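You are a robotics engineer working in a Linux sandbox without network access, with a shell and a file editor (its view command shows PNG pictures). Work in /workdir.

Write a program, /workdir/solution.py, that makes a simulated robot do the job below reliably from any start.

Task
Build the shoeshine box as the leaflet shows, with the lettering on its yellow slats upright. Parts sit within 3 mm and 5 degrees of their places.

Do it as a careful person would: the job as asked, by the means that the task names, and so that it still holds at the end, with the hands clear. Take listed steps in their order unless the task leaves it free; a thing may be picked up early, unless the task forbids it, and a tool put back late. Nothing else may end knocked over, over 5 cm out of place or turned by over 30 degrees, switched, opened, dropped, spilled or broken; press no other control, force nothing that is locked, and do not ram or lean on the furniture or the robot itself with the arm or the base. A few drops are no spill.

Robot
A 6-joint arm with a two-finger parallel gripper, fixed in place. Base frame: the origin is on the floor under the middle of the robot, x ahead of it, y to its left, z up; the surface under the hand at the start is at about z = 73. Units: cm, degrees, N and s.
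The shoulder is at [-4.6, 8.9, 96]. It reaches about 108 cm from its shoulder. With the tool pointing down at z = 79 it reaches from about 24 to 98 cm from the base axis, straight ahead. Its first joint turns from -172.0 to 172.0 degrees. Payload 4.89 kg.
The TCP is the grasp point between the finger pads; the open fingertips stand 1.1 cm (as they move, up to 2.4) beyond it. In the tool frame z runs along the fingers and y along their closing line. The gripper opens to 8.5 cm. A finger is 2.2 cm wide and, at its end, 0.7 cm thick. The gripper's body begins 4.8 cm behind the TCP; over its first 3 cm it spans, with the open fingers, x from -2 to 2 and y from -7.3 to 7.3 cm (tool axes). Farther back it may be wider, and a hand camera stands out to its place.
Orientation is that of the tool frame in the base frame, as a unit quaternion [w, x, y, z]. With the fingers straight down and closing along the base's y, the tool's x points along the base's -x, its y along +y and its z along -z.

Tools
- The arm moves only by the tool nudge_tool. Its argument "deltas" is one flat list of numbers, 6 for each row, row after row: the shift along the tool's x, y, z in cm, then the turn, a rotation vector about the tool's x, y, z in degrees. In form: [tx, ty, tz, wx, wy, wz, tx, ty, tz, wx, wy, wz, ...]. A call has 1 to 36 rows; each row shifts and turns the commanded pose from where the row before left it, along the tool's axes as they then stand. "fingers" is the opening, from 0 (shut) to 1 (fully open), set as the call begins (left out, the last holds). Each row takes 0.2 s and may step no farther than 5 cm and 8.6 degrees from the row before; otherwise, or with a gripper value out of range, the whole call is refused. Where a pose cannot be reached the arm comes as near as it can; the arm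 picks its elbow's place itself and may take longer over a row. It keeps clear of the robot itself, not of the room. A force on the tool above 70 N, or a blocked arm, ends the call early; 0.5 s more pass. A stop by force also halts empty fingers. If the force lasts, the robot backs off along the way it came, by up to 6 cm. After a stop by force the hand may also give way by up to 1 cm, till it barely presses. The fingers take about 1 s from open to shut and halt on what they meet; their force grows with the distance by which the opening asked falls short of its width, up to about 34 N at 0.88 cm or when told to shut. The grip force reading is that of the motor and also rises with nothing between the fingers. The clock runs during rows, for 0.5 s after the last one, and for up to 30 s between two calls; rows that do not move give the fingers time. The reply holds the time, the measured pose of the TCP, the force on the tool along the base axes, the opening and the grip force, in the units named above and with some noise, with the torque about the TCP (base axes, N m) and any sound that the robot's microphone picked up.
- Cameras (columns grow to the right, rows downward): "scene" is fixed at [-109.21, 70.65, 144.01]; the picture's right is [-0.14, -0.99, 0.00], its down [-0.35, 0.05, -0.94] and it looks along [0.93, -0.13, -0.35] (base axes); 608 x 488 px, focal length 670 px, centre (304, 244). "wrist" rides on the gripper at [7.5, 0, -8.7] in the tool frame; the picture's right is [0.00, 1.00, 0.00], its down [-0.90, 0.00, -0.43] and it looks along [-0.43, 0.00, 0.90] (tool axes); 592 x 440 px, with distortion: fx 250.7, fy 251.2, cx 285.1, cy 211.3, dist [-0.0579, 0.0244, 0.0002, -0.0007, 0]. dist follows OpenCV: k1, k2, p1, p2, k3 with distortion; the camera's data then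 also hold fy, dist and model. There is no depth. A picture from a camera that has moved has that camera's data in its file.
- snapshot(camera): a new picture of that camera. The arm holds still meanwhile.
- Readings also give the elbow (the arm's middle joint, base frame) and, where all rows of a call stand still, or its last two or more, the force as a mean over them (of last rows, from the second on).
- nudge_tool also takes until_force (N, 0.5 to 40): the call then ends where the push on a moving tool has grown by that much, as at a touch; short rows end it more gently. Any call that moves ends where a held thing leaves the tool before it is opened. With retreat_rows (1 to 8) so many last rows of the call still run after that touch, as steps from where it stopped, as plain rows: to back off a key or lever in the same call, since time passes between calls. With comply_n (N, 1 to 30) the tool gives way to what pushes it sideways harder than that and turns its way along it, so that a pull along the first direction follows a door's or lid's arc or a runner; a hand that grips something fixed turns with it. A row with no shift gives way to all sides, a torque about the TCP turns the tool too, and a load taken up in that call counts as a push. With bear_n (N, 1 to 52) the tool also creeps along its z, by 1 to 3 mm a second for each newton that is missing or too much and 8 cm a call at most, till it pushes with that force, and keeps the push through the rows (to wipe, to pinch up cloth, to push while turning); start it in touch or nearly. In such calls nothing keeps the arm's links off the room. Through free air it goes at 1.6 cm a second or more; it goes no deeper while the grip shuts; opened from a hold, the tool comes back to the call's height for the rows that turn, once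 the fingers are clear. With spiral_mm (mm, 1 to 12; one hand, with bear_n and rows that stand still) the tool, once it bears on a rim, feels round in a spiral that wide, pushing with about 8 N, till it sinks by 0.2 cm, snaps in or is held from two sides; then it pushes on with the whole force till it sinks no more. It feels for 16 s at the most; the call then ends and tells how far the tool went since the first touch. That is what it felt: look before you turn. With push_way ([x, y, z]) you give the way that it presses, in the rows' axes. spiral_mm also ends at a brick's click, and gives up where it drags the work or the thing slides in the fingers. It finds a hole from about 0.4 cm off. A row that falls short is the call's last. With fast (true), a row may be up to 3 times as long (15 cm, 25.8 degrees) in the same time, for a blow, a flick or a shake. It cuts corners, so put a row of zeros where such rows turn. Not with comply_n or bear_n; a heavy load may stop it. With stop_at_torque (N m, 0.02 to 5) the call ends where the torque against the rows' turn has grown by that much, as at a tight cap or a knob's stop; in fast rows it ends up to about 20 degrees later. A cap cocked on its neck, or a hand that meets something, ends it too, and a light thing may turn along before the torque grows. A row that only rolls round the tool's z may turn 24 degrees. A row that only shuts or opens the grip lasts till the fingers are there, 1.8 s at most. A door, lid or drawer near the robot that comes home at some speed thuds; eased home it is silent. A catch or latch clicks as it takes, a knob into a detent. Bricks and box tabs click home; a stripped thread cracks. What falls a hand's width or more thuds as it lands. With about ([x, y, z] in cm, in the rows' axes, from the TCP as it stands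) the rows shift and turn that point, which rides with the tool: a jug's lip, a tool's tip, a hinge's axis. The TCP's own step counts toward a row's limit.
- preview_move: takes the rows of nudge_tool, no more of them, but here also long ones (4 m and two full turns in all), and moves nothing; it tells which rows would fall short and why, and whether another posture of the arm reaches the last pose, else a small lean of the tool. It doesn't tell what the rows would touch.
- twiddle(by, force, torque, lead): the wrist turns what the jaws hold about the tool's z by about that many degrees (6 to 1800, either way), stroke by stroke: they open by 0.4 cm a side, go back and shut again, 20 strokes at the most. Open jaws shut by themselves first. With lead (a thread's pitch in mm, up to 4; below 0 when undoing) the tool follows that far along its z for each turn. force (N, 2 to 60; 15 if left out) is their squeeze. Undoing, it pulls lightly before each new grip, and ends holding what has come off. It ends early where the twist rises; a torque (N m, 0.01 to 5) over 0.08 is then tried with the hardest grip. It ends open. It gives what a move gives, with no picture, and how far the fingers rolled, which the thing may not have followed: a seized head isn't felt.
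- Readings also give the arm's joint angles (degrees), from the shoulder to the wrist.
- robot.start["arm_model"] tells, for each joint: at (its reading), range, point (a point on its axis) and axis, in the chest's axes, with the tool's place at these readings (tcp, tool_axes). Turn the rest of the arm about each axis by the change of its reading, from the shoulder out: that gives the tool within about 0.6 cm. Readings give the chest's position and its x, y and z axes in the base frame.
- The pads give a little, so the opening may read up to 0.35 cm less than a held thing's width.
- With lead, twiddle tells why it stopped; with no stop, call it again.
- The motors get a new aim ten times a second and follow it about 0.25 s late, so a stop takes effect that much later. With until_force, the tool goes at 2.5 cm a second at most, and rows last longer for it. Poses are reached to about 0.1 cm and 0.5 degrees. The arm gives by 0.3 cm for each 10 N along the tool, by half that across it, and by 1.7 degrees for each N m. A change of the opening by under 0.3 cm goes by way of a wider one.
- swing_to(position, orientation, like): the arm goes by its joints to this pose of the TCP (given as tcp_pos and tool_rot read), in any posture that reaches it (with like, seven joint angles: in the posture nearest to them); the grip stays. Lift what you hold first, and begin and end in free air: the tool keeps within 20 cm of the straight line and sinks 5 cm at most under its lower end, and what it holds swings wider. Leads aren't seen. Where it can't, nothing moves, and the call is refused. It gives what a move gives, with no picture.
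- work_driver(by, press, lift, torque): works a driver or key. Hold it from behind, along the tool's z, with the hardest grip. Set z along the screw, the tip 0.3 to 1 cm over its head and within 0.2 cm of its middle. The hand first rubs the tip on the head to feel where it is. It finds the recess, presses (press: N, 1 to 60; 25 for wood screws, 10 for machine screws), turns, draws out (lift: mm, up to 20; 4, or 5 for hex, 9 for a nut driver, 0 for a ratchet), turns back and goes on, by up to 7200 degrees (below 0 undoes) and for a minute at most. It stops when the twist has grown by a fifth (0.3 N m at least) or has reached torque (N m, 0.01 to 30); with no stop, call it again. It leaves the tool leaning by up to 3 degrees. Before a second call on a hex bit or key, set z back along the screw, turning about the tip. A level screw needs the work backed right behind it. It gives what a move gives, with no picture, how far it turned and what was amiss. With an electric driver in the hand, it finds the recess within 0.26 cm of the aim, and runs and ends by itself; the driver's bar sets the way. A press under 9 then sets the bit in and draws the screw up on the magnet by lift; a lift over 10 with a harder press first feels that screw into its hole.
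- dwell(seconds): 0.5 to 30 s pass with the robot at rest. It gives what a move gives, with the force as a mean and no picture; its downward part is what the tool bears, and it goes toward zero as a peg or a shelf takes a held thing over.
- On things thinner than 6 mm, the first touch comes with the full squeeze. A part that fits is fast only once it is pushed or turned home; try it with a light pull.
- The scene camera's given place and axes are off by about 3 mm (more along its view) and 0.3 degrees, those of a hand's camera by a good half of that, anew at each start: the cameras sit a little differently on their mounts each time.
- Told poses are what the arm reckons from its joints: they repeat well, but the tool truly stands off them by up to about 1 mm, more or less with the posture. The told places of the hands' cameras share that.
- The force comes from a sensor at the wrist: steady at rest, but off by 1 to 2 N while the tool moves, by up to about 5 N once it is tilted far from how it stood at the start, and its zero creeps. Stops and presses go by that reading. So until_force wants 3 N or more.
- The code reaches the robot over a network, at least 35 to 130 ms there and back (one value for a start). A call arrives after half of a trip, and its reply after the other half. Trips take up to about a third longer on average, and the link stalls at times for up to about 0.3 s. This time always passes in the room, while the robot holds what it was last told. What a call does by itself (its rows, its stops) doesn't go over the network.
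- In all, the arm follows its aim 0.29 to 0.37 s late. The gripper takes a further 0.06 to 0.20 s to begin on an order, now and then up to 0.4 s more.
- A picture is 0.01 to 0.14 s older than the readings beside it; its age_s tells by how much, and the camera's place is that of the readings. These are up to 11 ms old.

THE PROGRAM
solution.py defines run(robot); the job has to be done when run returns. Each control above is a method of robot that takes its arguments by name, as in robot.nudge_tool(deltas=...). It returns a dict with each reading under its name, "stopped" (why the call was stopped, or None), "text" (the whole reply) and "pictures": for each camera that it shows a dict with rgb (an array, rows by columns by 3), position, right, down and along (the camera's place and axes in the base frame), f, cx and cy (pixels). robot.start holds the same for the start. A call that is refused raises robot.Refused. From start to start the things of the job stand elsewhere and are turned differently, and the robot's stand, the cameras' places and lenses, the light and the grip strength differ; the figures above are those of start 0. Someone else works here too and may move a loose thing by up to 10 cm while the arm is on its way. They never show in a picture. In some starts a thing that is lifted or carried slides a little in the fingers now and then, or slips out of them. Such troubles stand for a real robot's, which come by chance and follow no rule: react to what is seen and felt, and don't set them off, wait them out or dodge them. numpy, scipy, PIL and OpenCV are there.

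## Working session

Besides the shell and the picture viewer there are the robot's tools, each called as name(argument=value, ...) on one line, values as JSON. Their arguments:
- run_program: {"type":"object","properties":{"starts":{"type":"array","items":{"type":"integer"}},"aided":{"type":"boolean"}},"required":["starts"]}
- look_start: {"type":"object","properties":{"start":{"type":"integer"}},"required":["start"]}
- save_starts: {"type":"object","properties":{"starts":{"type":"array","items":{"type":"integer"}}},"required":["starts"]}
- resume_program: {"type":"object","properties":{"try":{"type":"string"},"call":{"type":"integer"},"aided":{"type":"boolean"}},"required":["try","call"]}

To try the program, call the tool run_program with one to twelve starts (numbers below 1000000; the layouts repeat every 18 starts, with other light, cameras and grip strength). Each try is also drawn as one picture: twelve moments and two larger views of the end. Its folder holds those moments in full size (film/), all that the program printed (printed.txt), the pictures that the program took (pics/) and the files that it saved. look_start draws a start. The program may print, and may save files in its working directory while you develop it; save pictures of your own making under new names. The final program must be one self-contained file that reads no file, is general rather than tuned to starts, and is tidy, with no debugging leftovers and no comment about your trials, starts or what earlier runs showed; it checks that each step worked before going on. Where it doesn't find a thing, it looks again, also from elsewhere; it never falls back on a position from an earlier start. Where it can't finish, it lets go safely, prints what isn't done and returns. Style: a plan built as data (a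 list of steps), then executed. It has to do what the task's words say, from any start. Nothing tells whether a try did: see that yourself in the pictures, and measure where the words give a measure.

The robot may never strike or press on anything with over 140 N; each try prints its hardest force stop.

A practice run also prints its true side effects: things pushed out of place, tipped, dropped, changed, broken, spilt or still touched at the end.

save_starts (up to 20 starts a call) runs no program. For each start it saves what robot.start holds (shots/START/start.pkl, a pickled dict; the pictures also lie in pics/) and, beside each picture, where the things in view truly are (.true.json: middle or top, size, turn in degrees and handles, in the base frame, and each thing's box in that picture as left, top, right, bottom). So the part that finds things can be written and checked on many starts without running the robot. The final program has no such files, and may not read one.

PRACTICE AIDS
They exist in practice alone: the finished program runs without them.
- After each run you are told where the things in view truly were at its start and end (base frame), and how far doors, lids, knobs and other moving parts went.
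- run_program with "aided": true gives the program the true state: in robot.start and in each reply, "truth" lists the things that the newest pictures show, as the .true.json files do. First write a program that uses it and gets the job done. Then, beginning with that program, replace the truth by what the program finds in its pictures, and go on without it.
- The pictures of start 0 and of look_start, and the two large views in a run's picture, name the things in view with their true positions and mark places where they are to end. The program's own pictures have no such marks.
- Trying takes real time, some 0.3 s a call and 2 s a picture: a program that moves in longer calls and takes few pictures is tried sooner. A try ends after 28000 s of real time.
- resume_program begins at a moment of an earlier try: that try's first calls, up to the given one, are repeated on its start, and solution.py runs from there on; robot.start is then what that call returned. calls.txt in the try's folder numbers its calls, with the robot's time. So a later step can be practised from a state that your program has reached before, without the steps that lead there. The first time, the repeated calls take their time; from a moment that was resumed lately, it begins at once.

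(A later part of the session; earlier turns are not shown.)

```bash
cd /workdir && cat src/h_hand.py src/j_work.py
```

```text
# ---------------------------------------------------------------- the hand

class Hand:
    """Moves the gripper through the room, and keeps track of what it holds and how."""

    def __init__(self, arm, room):
        self.arm, self.room = arm, room
        self.held = self.grip = None

    def move(self, path, **options):
        """Runs along a path; tells whether its end was reached."""
        arm, held = self.arm, self.held
        arrived = arm.follow(path, **options)
        if held:
            if "left the tool" in arm.stop:
                arm.rest()
            held.T = arm.tool @ self.grip.hold
            if arm.width < 0.25:
                self.held, held.lost = None, True
                raise Trouble(f"the {held.shape.name} slipped out of the fingers")
            if abs(arm.width - self.grip.width) > 0.8:
                self.grip.width, self.grip.bite = arm.width, 0.0
                raise Trouble(f"the {held.shape.name} turned in the fingers")
        return arrived

    def go(self, T, step=3.0):
        return self.move(self.arm.line(self.arm.aim, T, step) + [T])

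    def creep(self, T, step=0.5, force=6.0):
        """Moves in a line till the hand gets there or touches something."""
        return self.move(self.arm.line(self.arm.aim, T, step), until_force=force)

    def open(self, width):
        if abs(min(width, 8.5) - self.arm.width) > 0.2:
            self.move([self.arm.aim], fingers=min(1.0, width / 8.5))

    def travel(self, T, opening=8.5):
        """Goes to a pose by a clear way, and feels its way down to it."""
        arm = self.arm
        load = (self.held, self.grip.hold) if self.held else ()
        across, down = self.room.route(arm.aim, T, (arm.width, arm.width if load else opening), *load)
        if not self.move(across):
            raise Trouble("the arm was stopped on its way")
        if not load:
            self.open(opening)
        if not self.move(down + [T], until_force=9.0):
            raise Trouble("the hand met something on its way")
        arm.trim()

    def align(self, T, point):
        """Brings a point that rides with the tool to where it is at the pose T, as seen from above."""
        arm = self.arm
        arrived = self.move(arm.line(arm.aim, T, 0.5) + [T], until_force=6.0)
        for _ in range(3):
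            miss = apply(T, point) - apply(arm.tool, point)
            if arrived and np.linalg.norm(miss[:2]) > 0.05:
                self.move([pose(0.8 * miss) @ arm.aim] * 2)
        return arrived

    def press(self, goal):
        """Lowers the tool to a pose and pushes there."""
        arm = self.arm
        self.move([arm.aim] * 3)
        idle, push, free_below = arm.force[2], 0.0, np.inf
        for _ in range(14):
            above = arm.aim[2, 3] - goal[2, 3]
            if 0.4 < above < free_below and push < 3:
                self.creep(raised(arm.aim, -above - 0.2), 0.2, 9.0)
                self.move([arm.aim] * 3)
                free_below = arm.aim[2, 3] - goal[2, 3] - 0.7
            else:
                deeper = raised(arm.aim, -0.25)
                self.move(arm.line(arm.aim, deeper, 0.1) + [deeper] * 3)
            push = arm.force[2] - idle
            if push > 10 or arm.tool[2, 3] < goal[2, 3] - 1.0:
                break

    def close_on(self, thing, grip):
        """Shuts the fingers on a thing that lies between them; only lightly if it is to swing."""
        arm = self.arm
        arm.follow([arm.aim], fingers=(grip.width - 0.17) / 8.5 if grip.swings else 0.0)
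        arm.rest()
        if not -0.85 < arm.width - grip.width < 0.5 or arm.width < 0.25:
            self.open(grip.opening)
            thing.lost = True
            raise Trouble(f"the fingers missed the {thing.shape.name}")
        miss = inv(arm.tool) @ thing.T @ grip.hand
        self.held = thing
        self.grip = replace(grip, hold=shift(x=miss[0, 3], z=miss[2, 3]) @ grip.hold, width=arm.width,
                            bite=grip.bite - miss[2, 3])

    def release(self, spread=0.9):
        """Opens the fingers and draws them back."""
        self.held = None
        self.open(self.arm.width + spread)
        self.back_off()

    def back_off(self):
        arm = self.arm
        for T in (arm.aim @ shift(z=-6), arm.aim @ shift(z=-4), raised(arm.aim, 3)):
            if arm.solve(T) is not None:
                self.go(T, 1.5)
                break


# ---------------------------------------------------------------- the work

class Workshop:
    """Carries out the steps of the plan, and puts right what goes wrong."""

    def __init__(self, robot):
        self.arm = Arm(robot)
        self.room = Room(self.arm)
        self.hand = Hand(self.arm, self.room)
        self.eyes = Eyes(robot, self.hand)
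        self.origins = []

    def approach(self, thing, grip):
        """Brings the open fingers to just before a thing, looking at it twice on the way."""
        room, hand, eyes = self.room, self.hand, self.eyes
        tool = thing.T @ grip.hand
        perches = [tool @ shift(z=-11), room.over(tool @ shift(z=-5), tool[2, 3] + 10), tool @ shift(z=-5)]
        perch, opening = next(((T, opening) for opening in (8.5, grip.opening) for T in perches
                               if room.passable([T], opening, 0.5)), (perches[-1], grip.opening))
        hand.travel(perch, opening)
        views = [eyes.look()]
        eyes.confirm(thing, views)
        check_way_round(thing, views, room.things)
        distance, angle = gap(tool, thing.T @ grip.hand)
        if not eyes.check_loose(views, thing.middle, 8.0) or distance > 0.4 or angle > 10:
            raise Trouble(f"things have shifted about the {thing.shape.name}")
        hand.open(grip.opening)
        hand.go(thing.T @ grip.hand @ shift(z=-5))
        eyes.confirm(thing, [eyes.look()], 0.08)

    def pick(self, thing, grip):
        arm, hand = self.arm, self.hand
        self.approach(thing, grip)
        tool = above_table(thing.T @ grip.hand, grip)
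        if not (hand.creep(tool @ shift(z=-0.9)) and hand.creep(tool, 0.2, 4.0)):
            hand.go(arm.aim @ shift(z=-0.1))
        try:
            if -(inv(tool) @ arm.tool)[2, 3] > min(0.6 * grip.bite, grip.bite - 0.22):
                raise Trouble(f"the fingers met something beside the {thing.shape.name}")
            hand.close_on(thing, grip)
        except Trouble:
            self.room.bumps += [*apply(arm.tool, block([0], both(grip.opening / 2 + 0.3), [fingertip(grip.opening)]))]
            thing.misses += 1
            raise
        self.origins, bite, thing.misses = [] if grip.swings else [thing.T], hand.grip.bite, 0
        if grip.swings:
            if not hand.move(swinging(thing, grip)):
                raise Trouble(f"the {thing.shape.name} does not swing up")
            hand.move([arm.aim] * 5, fingers=0.0)
        hand.go(next(T for T in (raised(arm.aim, up) for up in (6, 4.5, 3.5, 0)) if arm.solve(T) is not None), 1.0)
        self.eyes.check_load(self.eyes.look_twice())
        if hand.grip.bite < 0.5 * bite - 0.1:
            raise Trouble(f"the {thing.shape.name} slid in the fingers")

    def lower(self, goal, beyond=0.3):
        """Brings the held part down to a pose, till it touches."""
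        arm, room, hand, thing = self.arm, self.room, self.hand, self.hand.held
        tool = goal @ inv(hand.grip.hold)
        if not 0 < (arm.aim - tool)[2, 3] < 7 or np.linalg.norm((arm.aim - tool)[:2, 3]) > 1:
            hand.travel(raised(tool, 3.5))
            self.eyes.check_load(self.eyes.look_twice())
            tool = goal @ inv(hand.grip.hold)
        tool = above_table(tool, hand.grip)
        if not room.hand_fits(tool, hand.grip.width + 0.6, 0.0, [thing]) or room.posture(tool, [thing]) is None:
            raise Trouble(f"the hand has no room to set the {thing.shape.name} down")
        above = pose([*tool[:2, 3], arm.aim[2, 3]], tool[:3, :3])
        if not (hand.align(above, apply(hand.grip.hold, thing.shape.middle))
                and hand.creep(raised(arm.aim, (tool - above)[2, 3] + 0.7))
                and hand.creep(raised(arm.aim, -0.7 - beyond), 0.1, 3.0)):
            hand.go(raised(arm.aim, 0.05))

    def set_down(self, goal, rest=None):
        """Lets go of the held part at a pose, and checks whether it rests where it is meant to."""
        thing = self.hand.held
        self.lower(goal)
        self.hand.release()
        thing.T, thing.moves = goal if rest is None else rest, thing.moves + 1
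        try:
            self.eyes.confirm(thing, [self.eyes.look()], 0.25)
        except Trouble:
            thing.doubts = 0

    def park(self, goal):
        """Puts the held part on the free table, in the way that suits how it is held by now."""
        better = parking(self.room, self.hand.held, self.hand.grip)
        self.set_down(goal if better is None else better)

    def hang_up(self, goal, rest):
        """Lays the held divider on the notched slats, where it comes to hang upright."""
        self.hover(goal, 3.5)
        self.set_down(self.room.floor.T @ goal, self.room.floor.T @ rest)

    def drag(self, thing, start, way):
        """Rests the shut fingers lightly on a lying thing and draws it along the table."""
        arm, hand = self.arm, self.hand
        hand.travel(raised(start, 5.0), 0.0)
        self.eyes.confirm(thing, [self.eyes.look()])
        if not (hand.creep(raised(start, 0.7)) and hand.creep(raised(start, -1.5), 0.1, 3.0)):
            hand.go(raised(arm.aim, -0.12))
            hand.creep(pose(way) @ arm.aim, 0.5, 15.0)
        hand.back_off()
        thing.T, thing.lost, thing.misses, thing.moves = pose(way) @ thing.T, True, 0, thing.moves + 1

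    def stand_up(self, goal, ledge):
        """Leans the held slat on a ledge and pushes its foot in, till it stands upright."""
        room, hand, eyes, slat = self.room, self.hand, self.eyes, self.hand.held
        self.hover(goal, 3.0)
        self.lower(room.floor.T @ goal, 0.0)
        hand.release(0.7)
        slat.T = room.floor.T @ ledge @ LEANED[0]
        hand.travel(room.floor.T @ ledge @ PUSH[0], PUSH_OPENING)
        views = [eyes.look()]
        eyes.check_box(views)
        best_fit(slat, views, room.things, [room.floor.T @ ledge @ T for T in LEANED], certainty(0.4, 3.0))
        eyes.confirm(slat, views)
        before, behind, pushed = (room.floor.T @ ledge @ T for T in PUSH)
        if not hand.creep(behind, force=4.0):
            room.racks |= covered([apply(behind, block(both(1.1), both(4.0), [0]))])
            raise Trouble("the fingers met something beside the floor board")
        hand.creep(pushed, 0.15, 5.0)
        hand.go(self.arm.aim @ shift(x=1.0, z=-0.2), 0.3)
        hand.go(before)
        views = [eyes.look()]
        best_fit(slat, views, room.things, [room.floor.T @ ledge @ T for T in STOOD_UP], certainty(0.25, 3.0), 0.0)
        eyes.confirm(slat, views)

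    def hover(self, goal, height):
        """Holds the part above a pose on the box, and measures both; gives the views."""
        room, hand, eyes = self.room, self.hand, self.eyes
        for _ in range(3):
            tool = raised(room.floor.T @ goal, height) @ inv(hand.grip.hold)
            hand.travel(tool)
            views = eyes.look_twice()
            eyes.check_load(views)
            if not eyes.check_box(views):
                eyes.search(FLOOR)
            elif gap(tool, raised(room.floor.T @ goal, height) @ inv(hand.grip.hold))[0] < 1.5:
                return views
        raise Trouble("the box and the part do not keep still")

    def insert(self, step):
        """Brings the held part into its seat and lets go of it."""
        arm, room, hand, eyes, part = self.arm, self.room, self.hand, self.eyes, self.hand.held
        for offset in OFFSETS:
            flip = next((flip for flip in part.shape.flips
                         if can_seat(room, step, part, hand.grip.hold @ flip, hand.grip.width - 0.2, 0.55)), None)
            if flip is None:
                raise Trouble(f"the {part.shape.name} cannot reach its seat as it is held")
            hand.grip.hold, self.origins = hand.grip.hold @ flip, [origin @ flip for origin in self.origins]
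            views = self.hover(step.seat @ step.way[0], HOVER)
            seat = eyes.seat(step, views[:1]) @ shift(*offset)
            entry, *way, goal = (seat @ T @ inv(hand.grip.hold) for T in step.way + [np.eye(4)])
            if hand.align(entry, apply(hand.grip.hold, [0, 0, part.shape.corners[:, 2].min()])):
                fix = arm.aim @ inv(entry)
                if all(hand.creep(fix @ T, 0.25, 12.0) for T in way):
                    hand.press(goal)
                    hand.go(raised(arm.aim, 0.3))
                    eyes.check_load(eyes.look_twice())
                    if np.abs(apply(part.T - seat, part.shape.corners)[:, 2]).max() < 0.55:
                        break
            hand.go(raised(arm.aim, max(0.0, (entry - arm.aim)[2, 3]) + 1.0), 0.5)
        else:
            raise Trouble(f"the {part.shape.name} does not go into its seat")
        hand.release()
        part.T = seat
        views = eyes.look_twice()
        eyes.check_box(views)
        if not (eyes.sits(step, part, views) or eyes.sits(step, part, eyes.circle(part.middle, 9.0, 25.0))):
            part.lost = True
            raise Trouble(f"the {part.shape.name} does not sit in its place")
        room.install(step, part)

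    def do(self, job):
        try:
            if job.grip:
                self.pick(job.thing, job.grip)
            getattr(self, job.action)(*job.given)
        except Trouble:
            if not job.thing.lost:
                self.room.failed.append(job.grip)
            raise

    def let_go(self):
        """Frees the hand: a held part goes back, or to the free table, or else straight down."""
        arm, room, hand, part = self.arm, self.room, self.hand, self.hand.held
        if not part:
            hand.back_off()
        for origin in self.origins + [None]:
            try:
                if hand.held and (goal := parking(room, part, hand.grip) if origin is None else origin) is not None:
                    self.set_down(goal)
            except Trouble as trouble:
                note(trouble)
        if hand.held:
            hand.creep(raised(arm.aim, TABLE - part.corners[:, 2].min() - 0.3), 0.3, 4.0)
            part.lost = True
            hand.release()

    def doubt(self, step):
        """Has the parts for a step that seems impossible searched for afresh; gives the place to look at first."""
        wanted = [part for part in self.room.loose if part.shape is step.shape and part is not self.hand.held]
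        for part in wanted:
            part.lost = True
        return (wanted + [self.room.floor])[0].middle

    def carry_out(self, step):
        """Works till a step is done; tells whether it is."""
        room, patience, scene = self.room, 12, None
        for _ in range(24):
            if step in room.built or patience <= 0:
                break
            job = None
            try:
                if scene is not None:
                    self.let_go()
                self.eyes.search(step.shape, scene)
                scene = None
                if seated := [part for part in room.loose if in_seat(room, step, part)]:
                    room.install(step, seated[0])
                else:
                    self.do(job := next_job(room, step))
            except Exception as trouble:
                note(f"{step.name}: {trouble}")
                patience, scene = (patience - 1, self.arm.tool[:3, 3]) if job else (patience - 3, self.doubt(step))
        return step in room.built

    def inspect(self):
        """Looks at the box from all sides; parts that are not in their places count as loose again."""
        room, eyes = self.room, self.eyes
        views = eyes.circle(room.floor.middle, 13.0, 25.0) + [eyes.look("scene")]
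        if not eyes.check_box(views):
            eyes.search(FLOOR)
            return False
        for step, part in list(room.built.items()):
            if eyes.sits(step, part, views):
                room.install(step, part)
            else:
                note(f"{step.name}: it is not in its place")
                part.lost = True
                del room.built[step]
        return len(room.built) == len(PLAN)

    def withdraw(self):
        try:
            if self.hand.held or self.arm.tool[2, 3] < TABLE + 20:
                self.let_go()
            self.hand.travel(self.room.over(self.arm.home, TABLE + 32))
        except Exception as trouble:
            note(trouble)


def run(robot):
    shop = Workshop(robot)
    try:
        shop.eyes.survey()
        for _ in range(3):
            if not all(shop.carry_out(step) for step in PLAN) or shop.inspect():
                break
    except Exception as trouble:
        note(trouble)
    shop.withdraw()
    undone = [step.name for step in PLAN if step not in shop.room.built]
    note("Not done: " + ", ".join(undone) if undone else "The shoeshine box is built.")
```

```bash
cd /workdir && ls runs/025_start106 && grep -n -i -B8 -A12 "no clear way" runs/025_start106/log.txt | cut -c1-220 | head -60
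```

```text
calls.txt
film
film.png
log.txt
moves.txt
pics
printed.txt
shots.pkl
solution.py
states.pkl
128-[500]   sits first notched slat True [(0.83, 102), (0.0, 0), (0.18, 33), (0.82, 86), (0.0, 0)] [-0.01 -0.02 -0.  ] [ 0.  0. -0.]
129-[500]   sits second notched slat True [(0.04, 33), (0.75, 86), (0.87, 102), (0.0, 0), (0.66, 19)] [0.01 0.01 0.  ] [-0.1  0.  -0.1]
130-[500]   sits first divider True [(0.78, 58), (0.54, 29), (0.86, 62), (0.6, 39), (0.56, 27)] [-0.05  0.01  0.02] [ 0.2  0.1 -0.4]
131-[500]   sits second divider True [(0.85, 59), (0.5, 39), (0.57, 58), (0.66, 28), (0.36, 15)] [-0.03  0.07 -0.01] [ 0.2 -0.1 -0.3]
132-[500]   sits third divider True [(0.83, 59), (0.52, 31), (0.79, 58), (0.6, 28), (0.57, 21)] [0.01 0.05 0.  ] [ 0.1 -0.1 -0.2]
133-[500]   sits top board True [(0.88, 60), (0.91, 92), (0.89, 56), (0.93, 102), (0.92, 100)] [ 0.01 -0.02  0.  ] [-0.1 -0.1 -0.1]
134-[500]   sits heel tread True [(0.7, 51), (0.5, 32), (0.83, 82), (0.65, 137), (0.64, 94)] [ 0.04 -0.03  0.05] [-0.6  1.   0.5]
135-[500]   sits sole tread True [(0.8, 69), (0.72, 163), (0.67, 62), (0.55, 21), (0.71, 78)] [ 0.06 -0.09 -0.02] [-0.3  0.3 -0.1]
136:[500] NOTE there is no clear way
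137-[500] NOTE The shoeshine box is built.
138-[500] cpu 54 pictures 150
```

```bash
cd /workdir && cat src/e_arm.py src/f_room.py
```

```text
# ---------------------------------------------------------------- the arm

class Arm:
    """Moves the tool by rows and keeps the newest readings."""

    def __init__(self, robot):
        self.robot = robot
        model = robot.start["arm_model"]
        self.used = [i for i, axis in enumerate(model["axis"]) if np.any(axis)]
        chest = pose(robot.start["chest position"], np.transpose(robot.start["chest axes"]))
        self.axes = unit(np.array(model["axis"])[self.used] @ chest[:3, :3].T)
        self.pivots = apply(chest, np.array(model["point"])[self.used])
        self.zero = np.radians(model["at"])[self.used]
        self.limits = np.radians(model["range"])[self.used]
        tool = Rotation.from_matrix(np.transpose(model["tool_axes"])).as_matrix()
        self.home = chest @ pose(model["tcp"], tool)
        self.base = self.pivots[0, :2]
        wrist = self.pivots[4] + self.axes[4] * ((self.pivots[5] - self.pivots[4]) @ self.axes[4])
        self.wrist, self.side = apply(inv(self.home), wrist), (wrist - self.pivots[0]) @ self.axes[1]
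        self.balls = self.link_balls(wrist)
        self.read(robot.start)
        self.aim, self.stop = self.tool.copy(), ""

    def read(self, reply):
        w, x, y, z = reply["tool_rot"]
        self.reply = reply
        self.tool = pose(reply["tcp_pos"], Rotation.from_quat([x, y, z, w]).as_matrix())
        self.joints = np.radians(reply["joint angles"])[self.used]
        self.width = reply["gripper_width"]
        self.force = np.array(reply.get("mean force", reply["force"]), float)

    def link_balls(self, third):
        """Balls that fill the arm's links, as (link, middle, radius)."""
        _, shoulder, elbow, first, second, flange = self.pivots
        side = self.axes[1] * ((shoulder - elbow) @ self.axes[1])
        rods = [(1, shoulder, elbow + side, 6.0), (2, elbow, first, 4.8), (2, first, second, 4.6),
                (2, first - 3 * self.axes[3], first + 3 * self.axes[3], 6.3),
                (4, second - 3 * unit(third - second), third, 4.4), (4, third - 3 * unit(flange - third), flange, 4.2)]
        return [(link, np.linspace(a, b, int(np.linalg.norm(b - a) / 4) + 2), radius) for link, a, b, radius in rods]

    def chain(self, joints):
        """The pose that each link has moved by, from the shoulder out."""
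        links, T = [], np.eye(4)
        for axis, pivot, angle in zip(self.axes, self.pivots, joints - self.zero):
            R = matrix(axis * angle)
            T = T @ pose(pivot - R @ pivot, R)
            links.append(T)
        return links

    def solve(self, T):
        """The joint angles that put the tool at a pose in the arm's usual posture, or None."""
        swing, roll = self.swing(T) - self.swing(self.home), self.polar(T)[6] - self.polar(self.home)[6]
        joints = self.zero + np.radians([swing, 0, 0, 0, 0, swing - roll])
        for _ in range(14):
            links = np.array(self.chain(joints))
            reached = links[-1] @ self.home
            miss = np.r_[T[:3, 3] - reached[:3, 3], 30 * cv2.Rodrigues(T[:3, :3] @ reached[:3, :3].T)[0].ravel()]
            if np.abs(miss).max() < 0.05:
                joints[5] = np.radians(wrap(np.degrees(joints[5])))
                low, high = np.degrees([joints - self.limits[:, 0], self.limits[:, 1] - joints])
                return joints if (low > [3, 3, 10, 3, 190, 3]).all() and (high > [3, 3, 7, 3, 12, 3]).all() else None
            axes = np.einsum("nij,nj->ni", links[:, :3, :3], self.axes)
            pivots = np.einsum("nij,nj->ni", links[:, :3, :3], self.pivots) + links[:, :3, 3]
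            rates = np.c_[np.cross(axes, reached[:3, 3] - pivots), 30 * axes].T
            step = np.linalg.solve(rates.T @ rates + 0.5 * np.eye(6), rates.T @ miss)
            joints = joints + step / max(1.0, np.abs(step).max() / 0.5)
        return None

    def body(self, joints):
        """The middles and radii of the balls that fill the arm."""
        links = self.chain(joints)
        return (np.vstack([apply(links[link], middles) for link, middles, _ in self.balls]),
                np.concatenate([np.full(len(middles), radius) for _, middles, radius in self.balls]))

    def swing(self, T):
        """The first joint's angle for a tool pose."""
        offset = apply(T, self.wrist)[:2] - self.base
        return heading(offset) - np.degrees(np.arcsin(min(1.0, self.side / np.linalg.norm(offset))))

    def polar(self, T):
        """Bearing, radius, height, lean and roll of a tool pose; the roll stays off the wrist's stop."""
        offset = T[:2, 3] - self.base
        lean, yaw = lean_and_yaw(T @ DOWN)
        swing = self.swing(T)
        return np.r_[heading(offset), np.linalg.norm(offset), T[2, 3], lean, wrap(yaw - swing) + swing]

    def from_polar(self, state):
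        bearing, radius, height = np.radians(state[0]), state[1], state[2]
        xy = self.base + radius * np.array([np.cos(bearing), np.sin(bearing)])
        return hand_pose([*xy, height], state[6], state[3:6])

    def arc(self, A, B):
        """Poses from A to B that go round the robot's base."""
        a, b = self.polar(A), self.polar(B)
        length = np.hypot(np.radians(b[0] - a[0]) * max(a[1], b[1]), np.linalg.norm((b - a)[1:3]))
        angle = np.hypot(b[6] - a[6], np.degrees(np.linalg.norm((b - a)[3:6])))
        n = int(max(length / 3.5, angle / 7.0)) + 1
        return [self.from_polar(a + (b - a) * k / n) for k in range(1, n + 1)]

    @staticmethod
    def line(A, B, step=3.0):
        distance, angle = gap(A, B)
        n = int(max(distance / step, angle / (2.0 * step))) + 1
        way, spin = B[:3, 3] - A[:3, 3], rotvec(inv(A) @ B)
        return [pose(A[:3, 3] + way * k / n, A[:3, :3] @ matrix(spin * k / n)) for k in range(1, n + 1)]

    def follow(self, path, **options):
        """Runs through the poses; tells whether the last one was reached without a stop."""
        self.stop = ""
        for first in range(0, len(path), 36):
            poses = [self.aim] + path[first:first + 36]
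            steps = [inv(here) @ there for here, there in zip(poses, poses[1:])]
            rows = [float(value) for step in steps for value in (*step[:3, 3], *np.degrees(rotvec(step)))]
            try:
                self.read(self.robot.nudge_tool(deltas=rows, **options))
            except self.robot.Refused as refusal:
                raise Trouble(f"a move was refused: {refusal}") from refusal
            self.aim, self.stop = poses[-1], self.reply["stopped"] or "leant on" * ("leant on" in self.reply["text"])
            distance, angle = gap(self.tool, self.aim)
            if "row's line" in self.stop:
                poses = [T for here, there in zip(poses, poses[1:]) for T in self.line(here, there, 0.04)]
                self.aim = min(poses, key=lambda T: np.dot(gap(T, self.tool), (1.0, 0.02)))
                return False
            if self.stop or distance > 3.0 or angle > 8.0:
                self.aim = self.tool.copy()
                return False
        return True

    def rest(self, rows=3, **options):
        return self.follow([self.aim] * rows, **options)

    def trim(self):
        """In free air, takes out what a stop has left between the pose asked for and the pose reached."""
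        for _ in range(2):
            goal, (distance, angle) = self.aim, gap(self.tool, self.aim)
            if distance < 0.17 and angle < 0.55:
                break
            self.aim = pose(self.tool[:3, 3], (self.tool if angle >= 0.55 else goal)[:3, :3])
            self.follow(self.line(self.aim, goal) + [goal])


# ---------------------------------------------------------------- grips

@dataclass
class Pinch:
    """A way to take a shape: the closing line, the way in, where the fingertips go, the width there,
    how far the pads then reach over the part, the variations that are allowed,
    and the hinge of a part that is to swing upright between the pads."""
    closing: np.ndarray
    way: np.ndarray
    tips: tuple
    width: float
    bite: float
    offsets: tuple = (0,)
    pitches: tuple = (0, 12, -12, 24, -24)
    depths: tuple = (0,)
    rolls: tuple = (0,)
    gaps: tuple = (1.0, 0.6, 0.35)
    hinge: tuple = None


@dataclass(eq=False)
class Grip:
    """The hand's pose in a part's frame, and the part's pose in the tool frame once it is lifted."""
    hand: np.ndarray
    hold: np.ndarray
    width: float
    opening: float
    bite: float
    cost: float
    swings: bool


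def tread_pinches(width, height, widest, between_pegs, offsets):
    tilting = dict(pitches=either(0, 12, 24, 36, 48), depths=(0, 0.15, 0.3, 0.45), rolls=either(0, 8, 18, 30))
    return ([Pinch(Y, -Z, (widest, 0, 0.2), width, height - 0.2, offsets, **tilting),
             Pinch(Y, Z, (widest, 0, height + 0.1), width, height + 0.1, offsets, **tilting)]
            + [Pinch(Y, s * X, (widest + 0.4 * s, 0, height / 2), width, 3.0, pitches=either(0, 15, 30, 45))
               for s in both(1)]
            + [Pinch(Z, s * Y, (between_pegs, 0, height / 2 + 0.15), height + 0.3, 2.4, depths=(0, 0.7, 1.3),
                     rolls=either(0, 15, 30)) for s in both(1)])


WIDE = 2.0  # a part that is pinched over more than this does not line up with the pads by itself
SLAT_PINCHES = ([Pinch(Y, s * Z, (0, 0, 0.5 * s), 0.8, 2.25, (2, -2, 3.2, 1, 4.5, -4.5, 6.5, -6.5, 8.8, -8.8),
                       depths=(0, 0.55, 1.0, 1.5), rolls=either(0, 15)) for s in both(1)]
                + [Pinch(Z, s * Y, (0, 0.25 * s, 0), 3.5, 0.65, either(1.5, 4, 6.5, 8.3, 9.3, 10.1), either(0, 12),
                         (0, 0.15), either(0, 8, 18, 30), (0.6, 0.35)) for s in both(1)])
PINCHES = {
    PANEL: [Pinch(X, -Z, (0, 0, 11.3), 1.2, 3.5, pitches=either(0, 12, 24, 36), depths=(0, 0.8))]
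    + [Pinch(Y, s * X, (0.5 * s, 0, 14.78), 3.0, 1.1, pitches=either(0, 12, 24), depths=(0, 0.15), rolls=either(0, 8),
             hinge=(-0.05 * s, 0, 14.15)) for s in both(1)],
    SLAT: SLAT_PINCHES,
    NOTCHED: SLAT_PINCHES,
    DIVIDER: [Pinch(X, -Z, (0, 0, 5.8), 0.6, 2.4, either(0, 1.5, 2.5, 3.3, 5.5), either(0, 12, 24, 36, 55), (0, 0.7),
                    either(0, 15, 30)),
              Pinch(X, Z, (0, 0, 2.4), 0.6, 2.4, either(0, 3.3), either(0, 24, 45), (0, 0.7), either(0, 15, 30))]
    + [Pinch(X, s * Y, (0, -3.2 * s, 4.1), 0.6, 2.2, either(0, 2.8), either(0, 24, 45), (0, 0.7), either(0, 15, 30))
       for s in both(1)]
    + [Pinch(Z, s * X, (0.6 * s, y, 7.025), 2.35, 0.9, pitches=either(0, 15, 30), depths=(0, 0.25, 0.42),
             rolls=either(0, 8, 18)) for s in both(1) for y in both(6.8)],
    TOP: [Pinch(Y, -Z, (0, 0, -1.1), 5.6, 1.8, either(0, 2.2, 4.5, 7, 9.5), depths=(0, 0.6, 1.0),
                rolls=either(0, 8, 18, 30))]
    + [Pinch(Z, s * Y, (0, -0.3 * s, 0), 1.4, 2.5, either(0, 4.5, 9), depths=(0, 1.0), rolls=either(0, 15, 30))
       for s in both(1)],
    SOLE: tread_pinches(5.7, 1.0, -0.35, -0.65, (0,)),
    HEEL: tread_pinches(5.0, 1.6, 0.0, 0.9, either(0, 1))
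    + [Pinch(X, s * Z, (0, 0, 0.9 + 0.7 * s), 7.4, 1.4, pitches=either(0, 12, 24, 36, 48), gaps=(0.55,))
       for s in both(1)],
}


@functools.cache
def all_grips(shape):
    """The grips that a shape's pinches allow. An offset is counted away from the hand camera."""
    grips = []
    for pinch in PINCHES[shape]:
        for side, (i, offset), pitch, (j, depth), roll, (k, room) in itertools.product(
                both(1), enumerate(pinch.offsets), pinch.pitches, enumerate(pinch.depths), pinch.rolls,
                enumerate(pinch.gaps)):
            axes = np.transpose([np.cross(side * pinch.closing, pinch.way), side * pinch.closing, pinch.way])
            wide, corner = pinch.width > WIDE, 1.1 * np.sin(np.radians(pitch))
            tips = pose(pinch.tips, axes) @ shift(offset + corner * (wide and not pinch.hinge), 0, -depth - abs(corner))
            back, skew = turn(Y, pitch) @ shift(z=-fingertip(pinch.width)), abs(np.sin(np.radians(roll)))
            stays_askew = wide and abs(roll) > 10
            hand = tips @ turn(X, roll) @ shift(z=wide * pinch.width / 2 * skew) @ back
            cost = 0.3 * i + abs(pitch) / 10 + 0.8 * j + k + 2 * stays_askew + abs(roll) / (8 if wide else 2)
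            lifted = hand if stays_askew else tips @ back
            if pinch.hinge:
                swing = pose(pinch.hinge) @ turn(np.cross(Z, pinch.way), 90) @ inv(pose(pinch.hinge))
                lifted = swing @ tips @ shift(z=-fingertip(pinch.width))
            opening = min(8.5, pinch.width + 2 * room + 2 * pinch.bite * skew)
            grips.append(Grip(hand, inv(lifted), pinch.width, opening, pinch.bite - depth, cost, bool(pinch.hinge)))
    return grips


@functools.cache
def tip_corners(width, opening):
    """The corners of the fingertips, shut on a width and at an opening, in the tool frame."""
    return np.vstack([block(both(1.1), either(w / 2, w / 2 + 0.65), [fingertip(w)]) for w in (width, opening)])


@functools.cache
def grip_table(shape):
    """For all grips of a shape, in its frame: the corners of the fingertips, the way in and the cost."""
    grips = all_grips(shape)
    return (np.array([apply(grip.hand, tip_corners(grip.width, grip.opening)) for grip in grips]),
            np.array([grip.hand[:3, 2] for grip in grips]), np.array([grip.cost for grip in grips]))


def above_table(tool, grip):
    """A tool pose, raised as far as the fingertips need to stay off the table."""
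    return raised(tool, max(0.0, TABLE + 0.1 - apply(tool, tip_corners(grip.width, grip.opening))[:, 2].min()))


# ---------------------------------------------------------------- the room

def separation(a, b, limit):
    """The least distance between two things, up to a limit; below zero where they meet."""
    if np.linalg.norm(a.middle - b.middle) > a.shape.radius + b.shape.radius + limit:
        return limit
    between = inv(b.T) @ a.T
    least = b.shape.nearest(apply(between, a.shape.probes), limit)
    if least < limit:
        least = min(least, a.shape.nearest(apply(inv(between), b.shape.probes), limit))
    return least


def cells(points):
    """Columns and rows of points in a map of the table."""
    return np.clip(np.rint((points[..., :2] - LOW) / CELL), 0, (HIGH - LOW) / CELL).astype(np.int32)


def covered(outlines, border=0.0):
    """A map of the table that marks the convex outlines."""
    grid = np.zeros(cells(HIGH)[::-1] + 1, np.uint8)
    for points in outlines:
        cv2.fillConvexPoly(grid, cv2.convexHull(cells(points)), 1)
    return ndimage.distance_transform_edt(1 - grid) * CELL <= border if grid.any() else grid > 0


def look_up(grid, points):
    index = cells(points)
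    return grid[index[..., 1], index[..., 0]]


class Room:
    """What is known of the table, and where the arm, the hand and its load can go on it."""

    def __init__(self, arm):
        self.arm, self.leaflet, self.built = arm, Thing(LEAFLET), {}
        self.parts = [Thing(shape) for shape, (count, _) in STOCK.items() for _ in range(count)]
        self.table = self.racks = covered([])
        self.indoors = ~self.table
        self.bumps, self.failed = [], []

    @property
    def things(self):
        return [thing for thing in self.parts + [self.leaflet] if not thing.lost]

    @property
    def floor(self):
        return next(part for part in self.parts if part.shape is FLOOR)

    @property
    def box(self):
        return [self.floor, *self.built.values()]

    @property
    def loose(self):
        box = self.box
        return [part for part in self.parts if part not in box and not part.lost]

    def imagined(self):
        """A copy in which things can be moved in thought."""
        room = copy.copy(self)
        room.parts = [copy.copy(part) for part in self.parts]
        room.built = {step: room.twin(self, part) for step, part in self.built.items()}
        return room

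    def twin(self, other, part):
        """This room's counterpart of a part of another."""
        return self.parts[other.parts.index(part)]

    def install(self, step, part):
        part.T, part.lost, self.built[step] = self.floor.T @ step.seat, False, part

    def map_table(self, rack_spots):
        """The table reaches at least as far as the things on it, racks stand under most parts,
        and there may be walls a little way beyond them."""
        self.table = covered([np.vstack([thing.corners for thing in self.things])], 2.0)
        front = block(self.arm.base[0] + np.array([0, 30]), self.arm.base[1] + np.array([0, 30]), [0])
        self.indoors = covered([np.vstack([front] + [thing.middle if thing.shape is LEAFLET else thing.corners
                                                     for thing in self.things])], 19.0)
        racked = [part.middle + 0.7 * (part.corners - part.middle) for part in self.loose
                  if part.shape not in (SLAT, NOTCHED) and tilt(part.T) < 18
                  and part.T[2, 3] > TABLE + 0.9 * (part.shape is TOP)]
        self.racks = covered([spot[None] for spot in rack_spots] + racked, 0.5)

    def clearance(self, without):
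        """A map of how far it is to the next thing, rack or edge of the table."""
        taken = covered([thing.corners for thing in self.things if thing not in without])
        return ndimage.distance_transform_edt(self.table & ~self.racks & ~taken) * CELL

    def hand_fits(self, tool, width, margin, without=()):
        hand = Thing(hand_shape(width), tool)
        return (hand.corners[:, 2].min() > TABLE + 0.07 and look_up(self.indoors, hand.corners).all()
                and all(separation(hand, thing, margin) >= margin for thing in self.things if thing not in without))

    def load_fits(self, shape, T, margin, without=()):
        load = Thing(shape, T)
        return (look_up(self.indoors, load.corners).all()
                and all(separation(load, thing, margin) >= margin for thing in self.things if thing not in without))

    def posture(self, tool, without=()):
        """Joint angles for a tool pose at which the arm's links are clear of everything, or None."""
        joints = self.arm.solve(tool)
        if joints is not None:
            middles, radii = self.arm.body(joints)
            if (middles[:, 2] - radii).min() > TABLE + 3 and all(
                    (thing.distance(middles) > radii + 1.0).all() for thing in self.things if thing not in without):
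                return joints

    def passable(self, path, width, margin, held=None, hold=None, without=(), height=-1.0):
        """Whether the hand, with a held thing at a pose in the tool frame, can run along a path."""
        last, without = None, [held, *without]
        for tool in path:
            lowest = apply(tool @ hold, held.shape.corners)[:, 2].min() if held else tool[2, 3] - 2
            if lowest < TABLE + height or not self.hand_fits(tool, width, margin, without):
                return False
            if held and not self.load_fits(held.shape, tool @ hold, 1.4 * margin, without):
                return False
            joints = self.posture(tool, without)
            if joints is None or (last is not None and np.abs(joints - last).max() > 1.0):
                return False
            last = joints
        return True

    def over(self, T, level):
        """The pose at a level above this one, drawn in toward the robot as far as its reach demands."""
        state = self.arm.polar(T)
        state[2] = max(level, state[2])
        for _ in range(20):
            if self.arm.solve(self.arm.from_polar(state)) is not None:
                break
            state[1] += 1.5 * np.sign(55 - state[1])
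        return self.arm.from_polar(state)

    def route(self, A, B, widths, held=None, hold=None):
        """A clear path up from A and round the robot's base, and its last part down to B; each has its opening."""
        arm, (first, last) = self.arm, widths
        distance, angle = gap(A, B)
        if distance < 12 and angle < 30 and all(
                self.passable([A] + arm.line(A, B, 1.5), width, 0.8, held, hold, height=2.5) for width in widths):
            return [], arm.line(A, B)
        movers = [Thing(hand_shape(first), A)] + ([Thing(held.shape, A @ hold)] if held else [])
        beside = [thing for thing in self.things if any(separation(mover, thing, 0.3) < 0.3 for mover in movers)]
        top = max(A[2, 3], B[2, 3])
        for inward, level in itertools.product((None, 55), top + np.arange(0, max(9, 121 - top), 3.0)):
            a, b = self.over(A, level), self.over(B, level)
            stops = [a, b]
            if inward:
                stops[1:1] = [arm.from_polar(np.r_[p[0], inward, p[2:]]) for p in map(arm.polar, stops)]
            across = [a] + [T for here, there in zip(stops, stops[1:]) for T in arm.arc(here, there)]
            up, down = arm.line(A, a), [b] + arm.line(b, B)
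            if (self.passable(across, first, 2.2, held, hold, height=5.0)
                    and self.passable(up, first, 0.1, held, hold, beside)
                    and self.passable(down, last, 0.1, held, hold)):
                return up + across, down
        raise Trouble("there is no clear way")
```

```bash
cd /workdir && tail -12 runs/025_start106/moves.txt | cut -c1-250; tail -3 runs/025_start106/calls.txt | cut -c1-250
```

```text
480 837.8 9 {'until_force': 9.0} [39.1, 45.23, 91.81] [-0.1, 0.4, 5.0] [-0.22, 0.1, 0.01] 5.74 
481 839.1 3 {} [39.1, 45.24, 91.8] [-0.02, 0.47, 4.9] [-0.22, 0.1, 0.02] 5.74 
482 841.0 6 {} [39.07, 45.27, 91.79] [-0.82, -0.44, 9.51] [-0.11, 0.2, 0.01] 5.74 
483 842.9 6 {} [39.08, 45.28, 91.78] [-1.91, -0.77, 14.42] [-0.24, 0.23, 0.0] 5.74 
484 844.0 2 {} [39.06, 45.28, 91.77] [-0.4, -0.5, 9.9] [-0.19, 0.26, 0.02] 5.74 
487 845.9 1 {'fingers': 0.78} [39.05, 45.28, 91.78] [0.65, 0.03, 0.59] [0.0, 0.06, 0.02] 6.67 
488 847.6 5 {} [39.12, 45.06, 97.47] [0.4, 0.6, 0.1] [-0.09, 0.06, 0.0] 6.67 
491 851.9 16 {} [46.92, 54.87, 98.08] [0.73, 0.27, 1.19] [-0.08, 0.09, 0.0] 6.67 
492 853.2 1 {'fingers': 1.0} [46.92, 54.87, 98.08] [0.86, 0.25, 1.15] [-0.03, 0.14, 0.01] 8.49 
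494 857.6 18 {} [31.64, 44.6, 98.01] [0.59, -0.07, 0.3] [0.09, 0.13, 0.01] 8.49 
496 862.0 18 {} [41.99, 29.3, 98.02] [0.55, -0.05, 1.1] [-0.02, 0.07, 0.0] 8.49 
498 866.4 18 {} [57.22, 39.56, 98.04] [0.63, 0.53, 0.44] [-0.07, 0.04, 0.0] 8.49 
498 866.4 s nudge_tool
499 866.5 s snapshot
500 866.6 s snapshot
```

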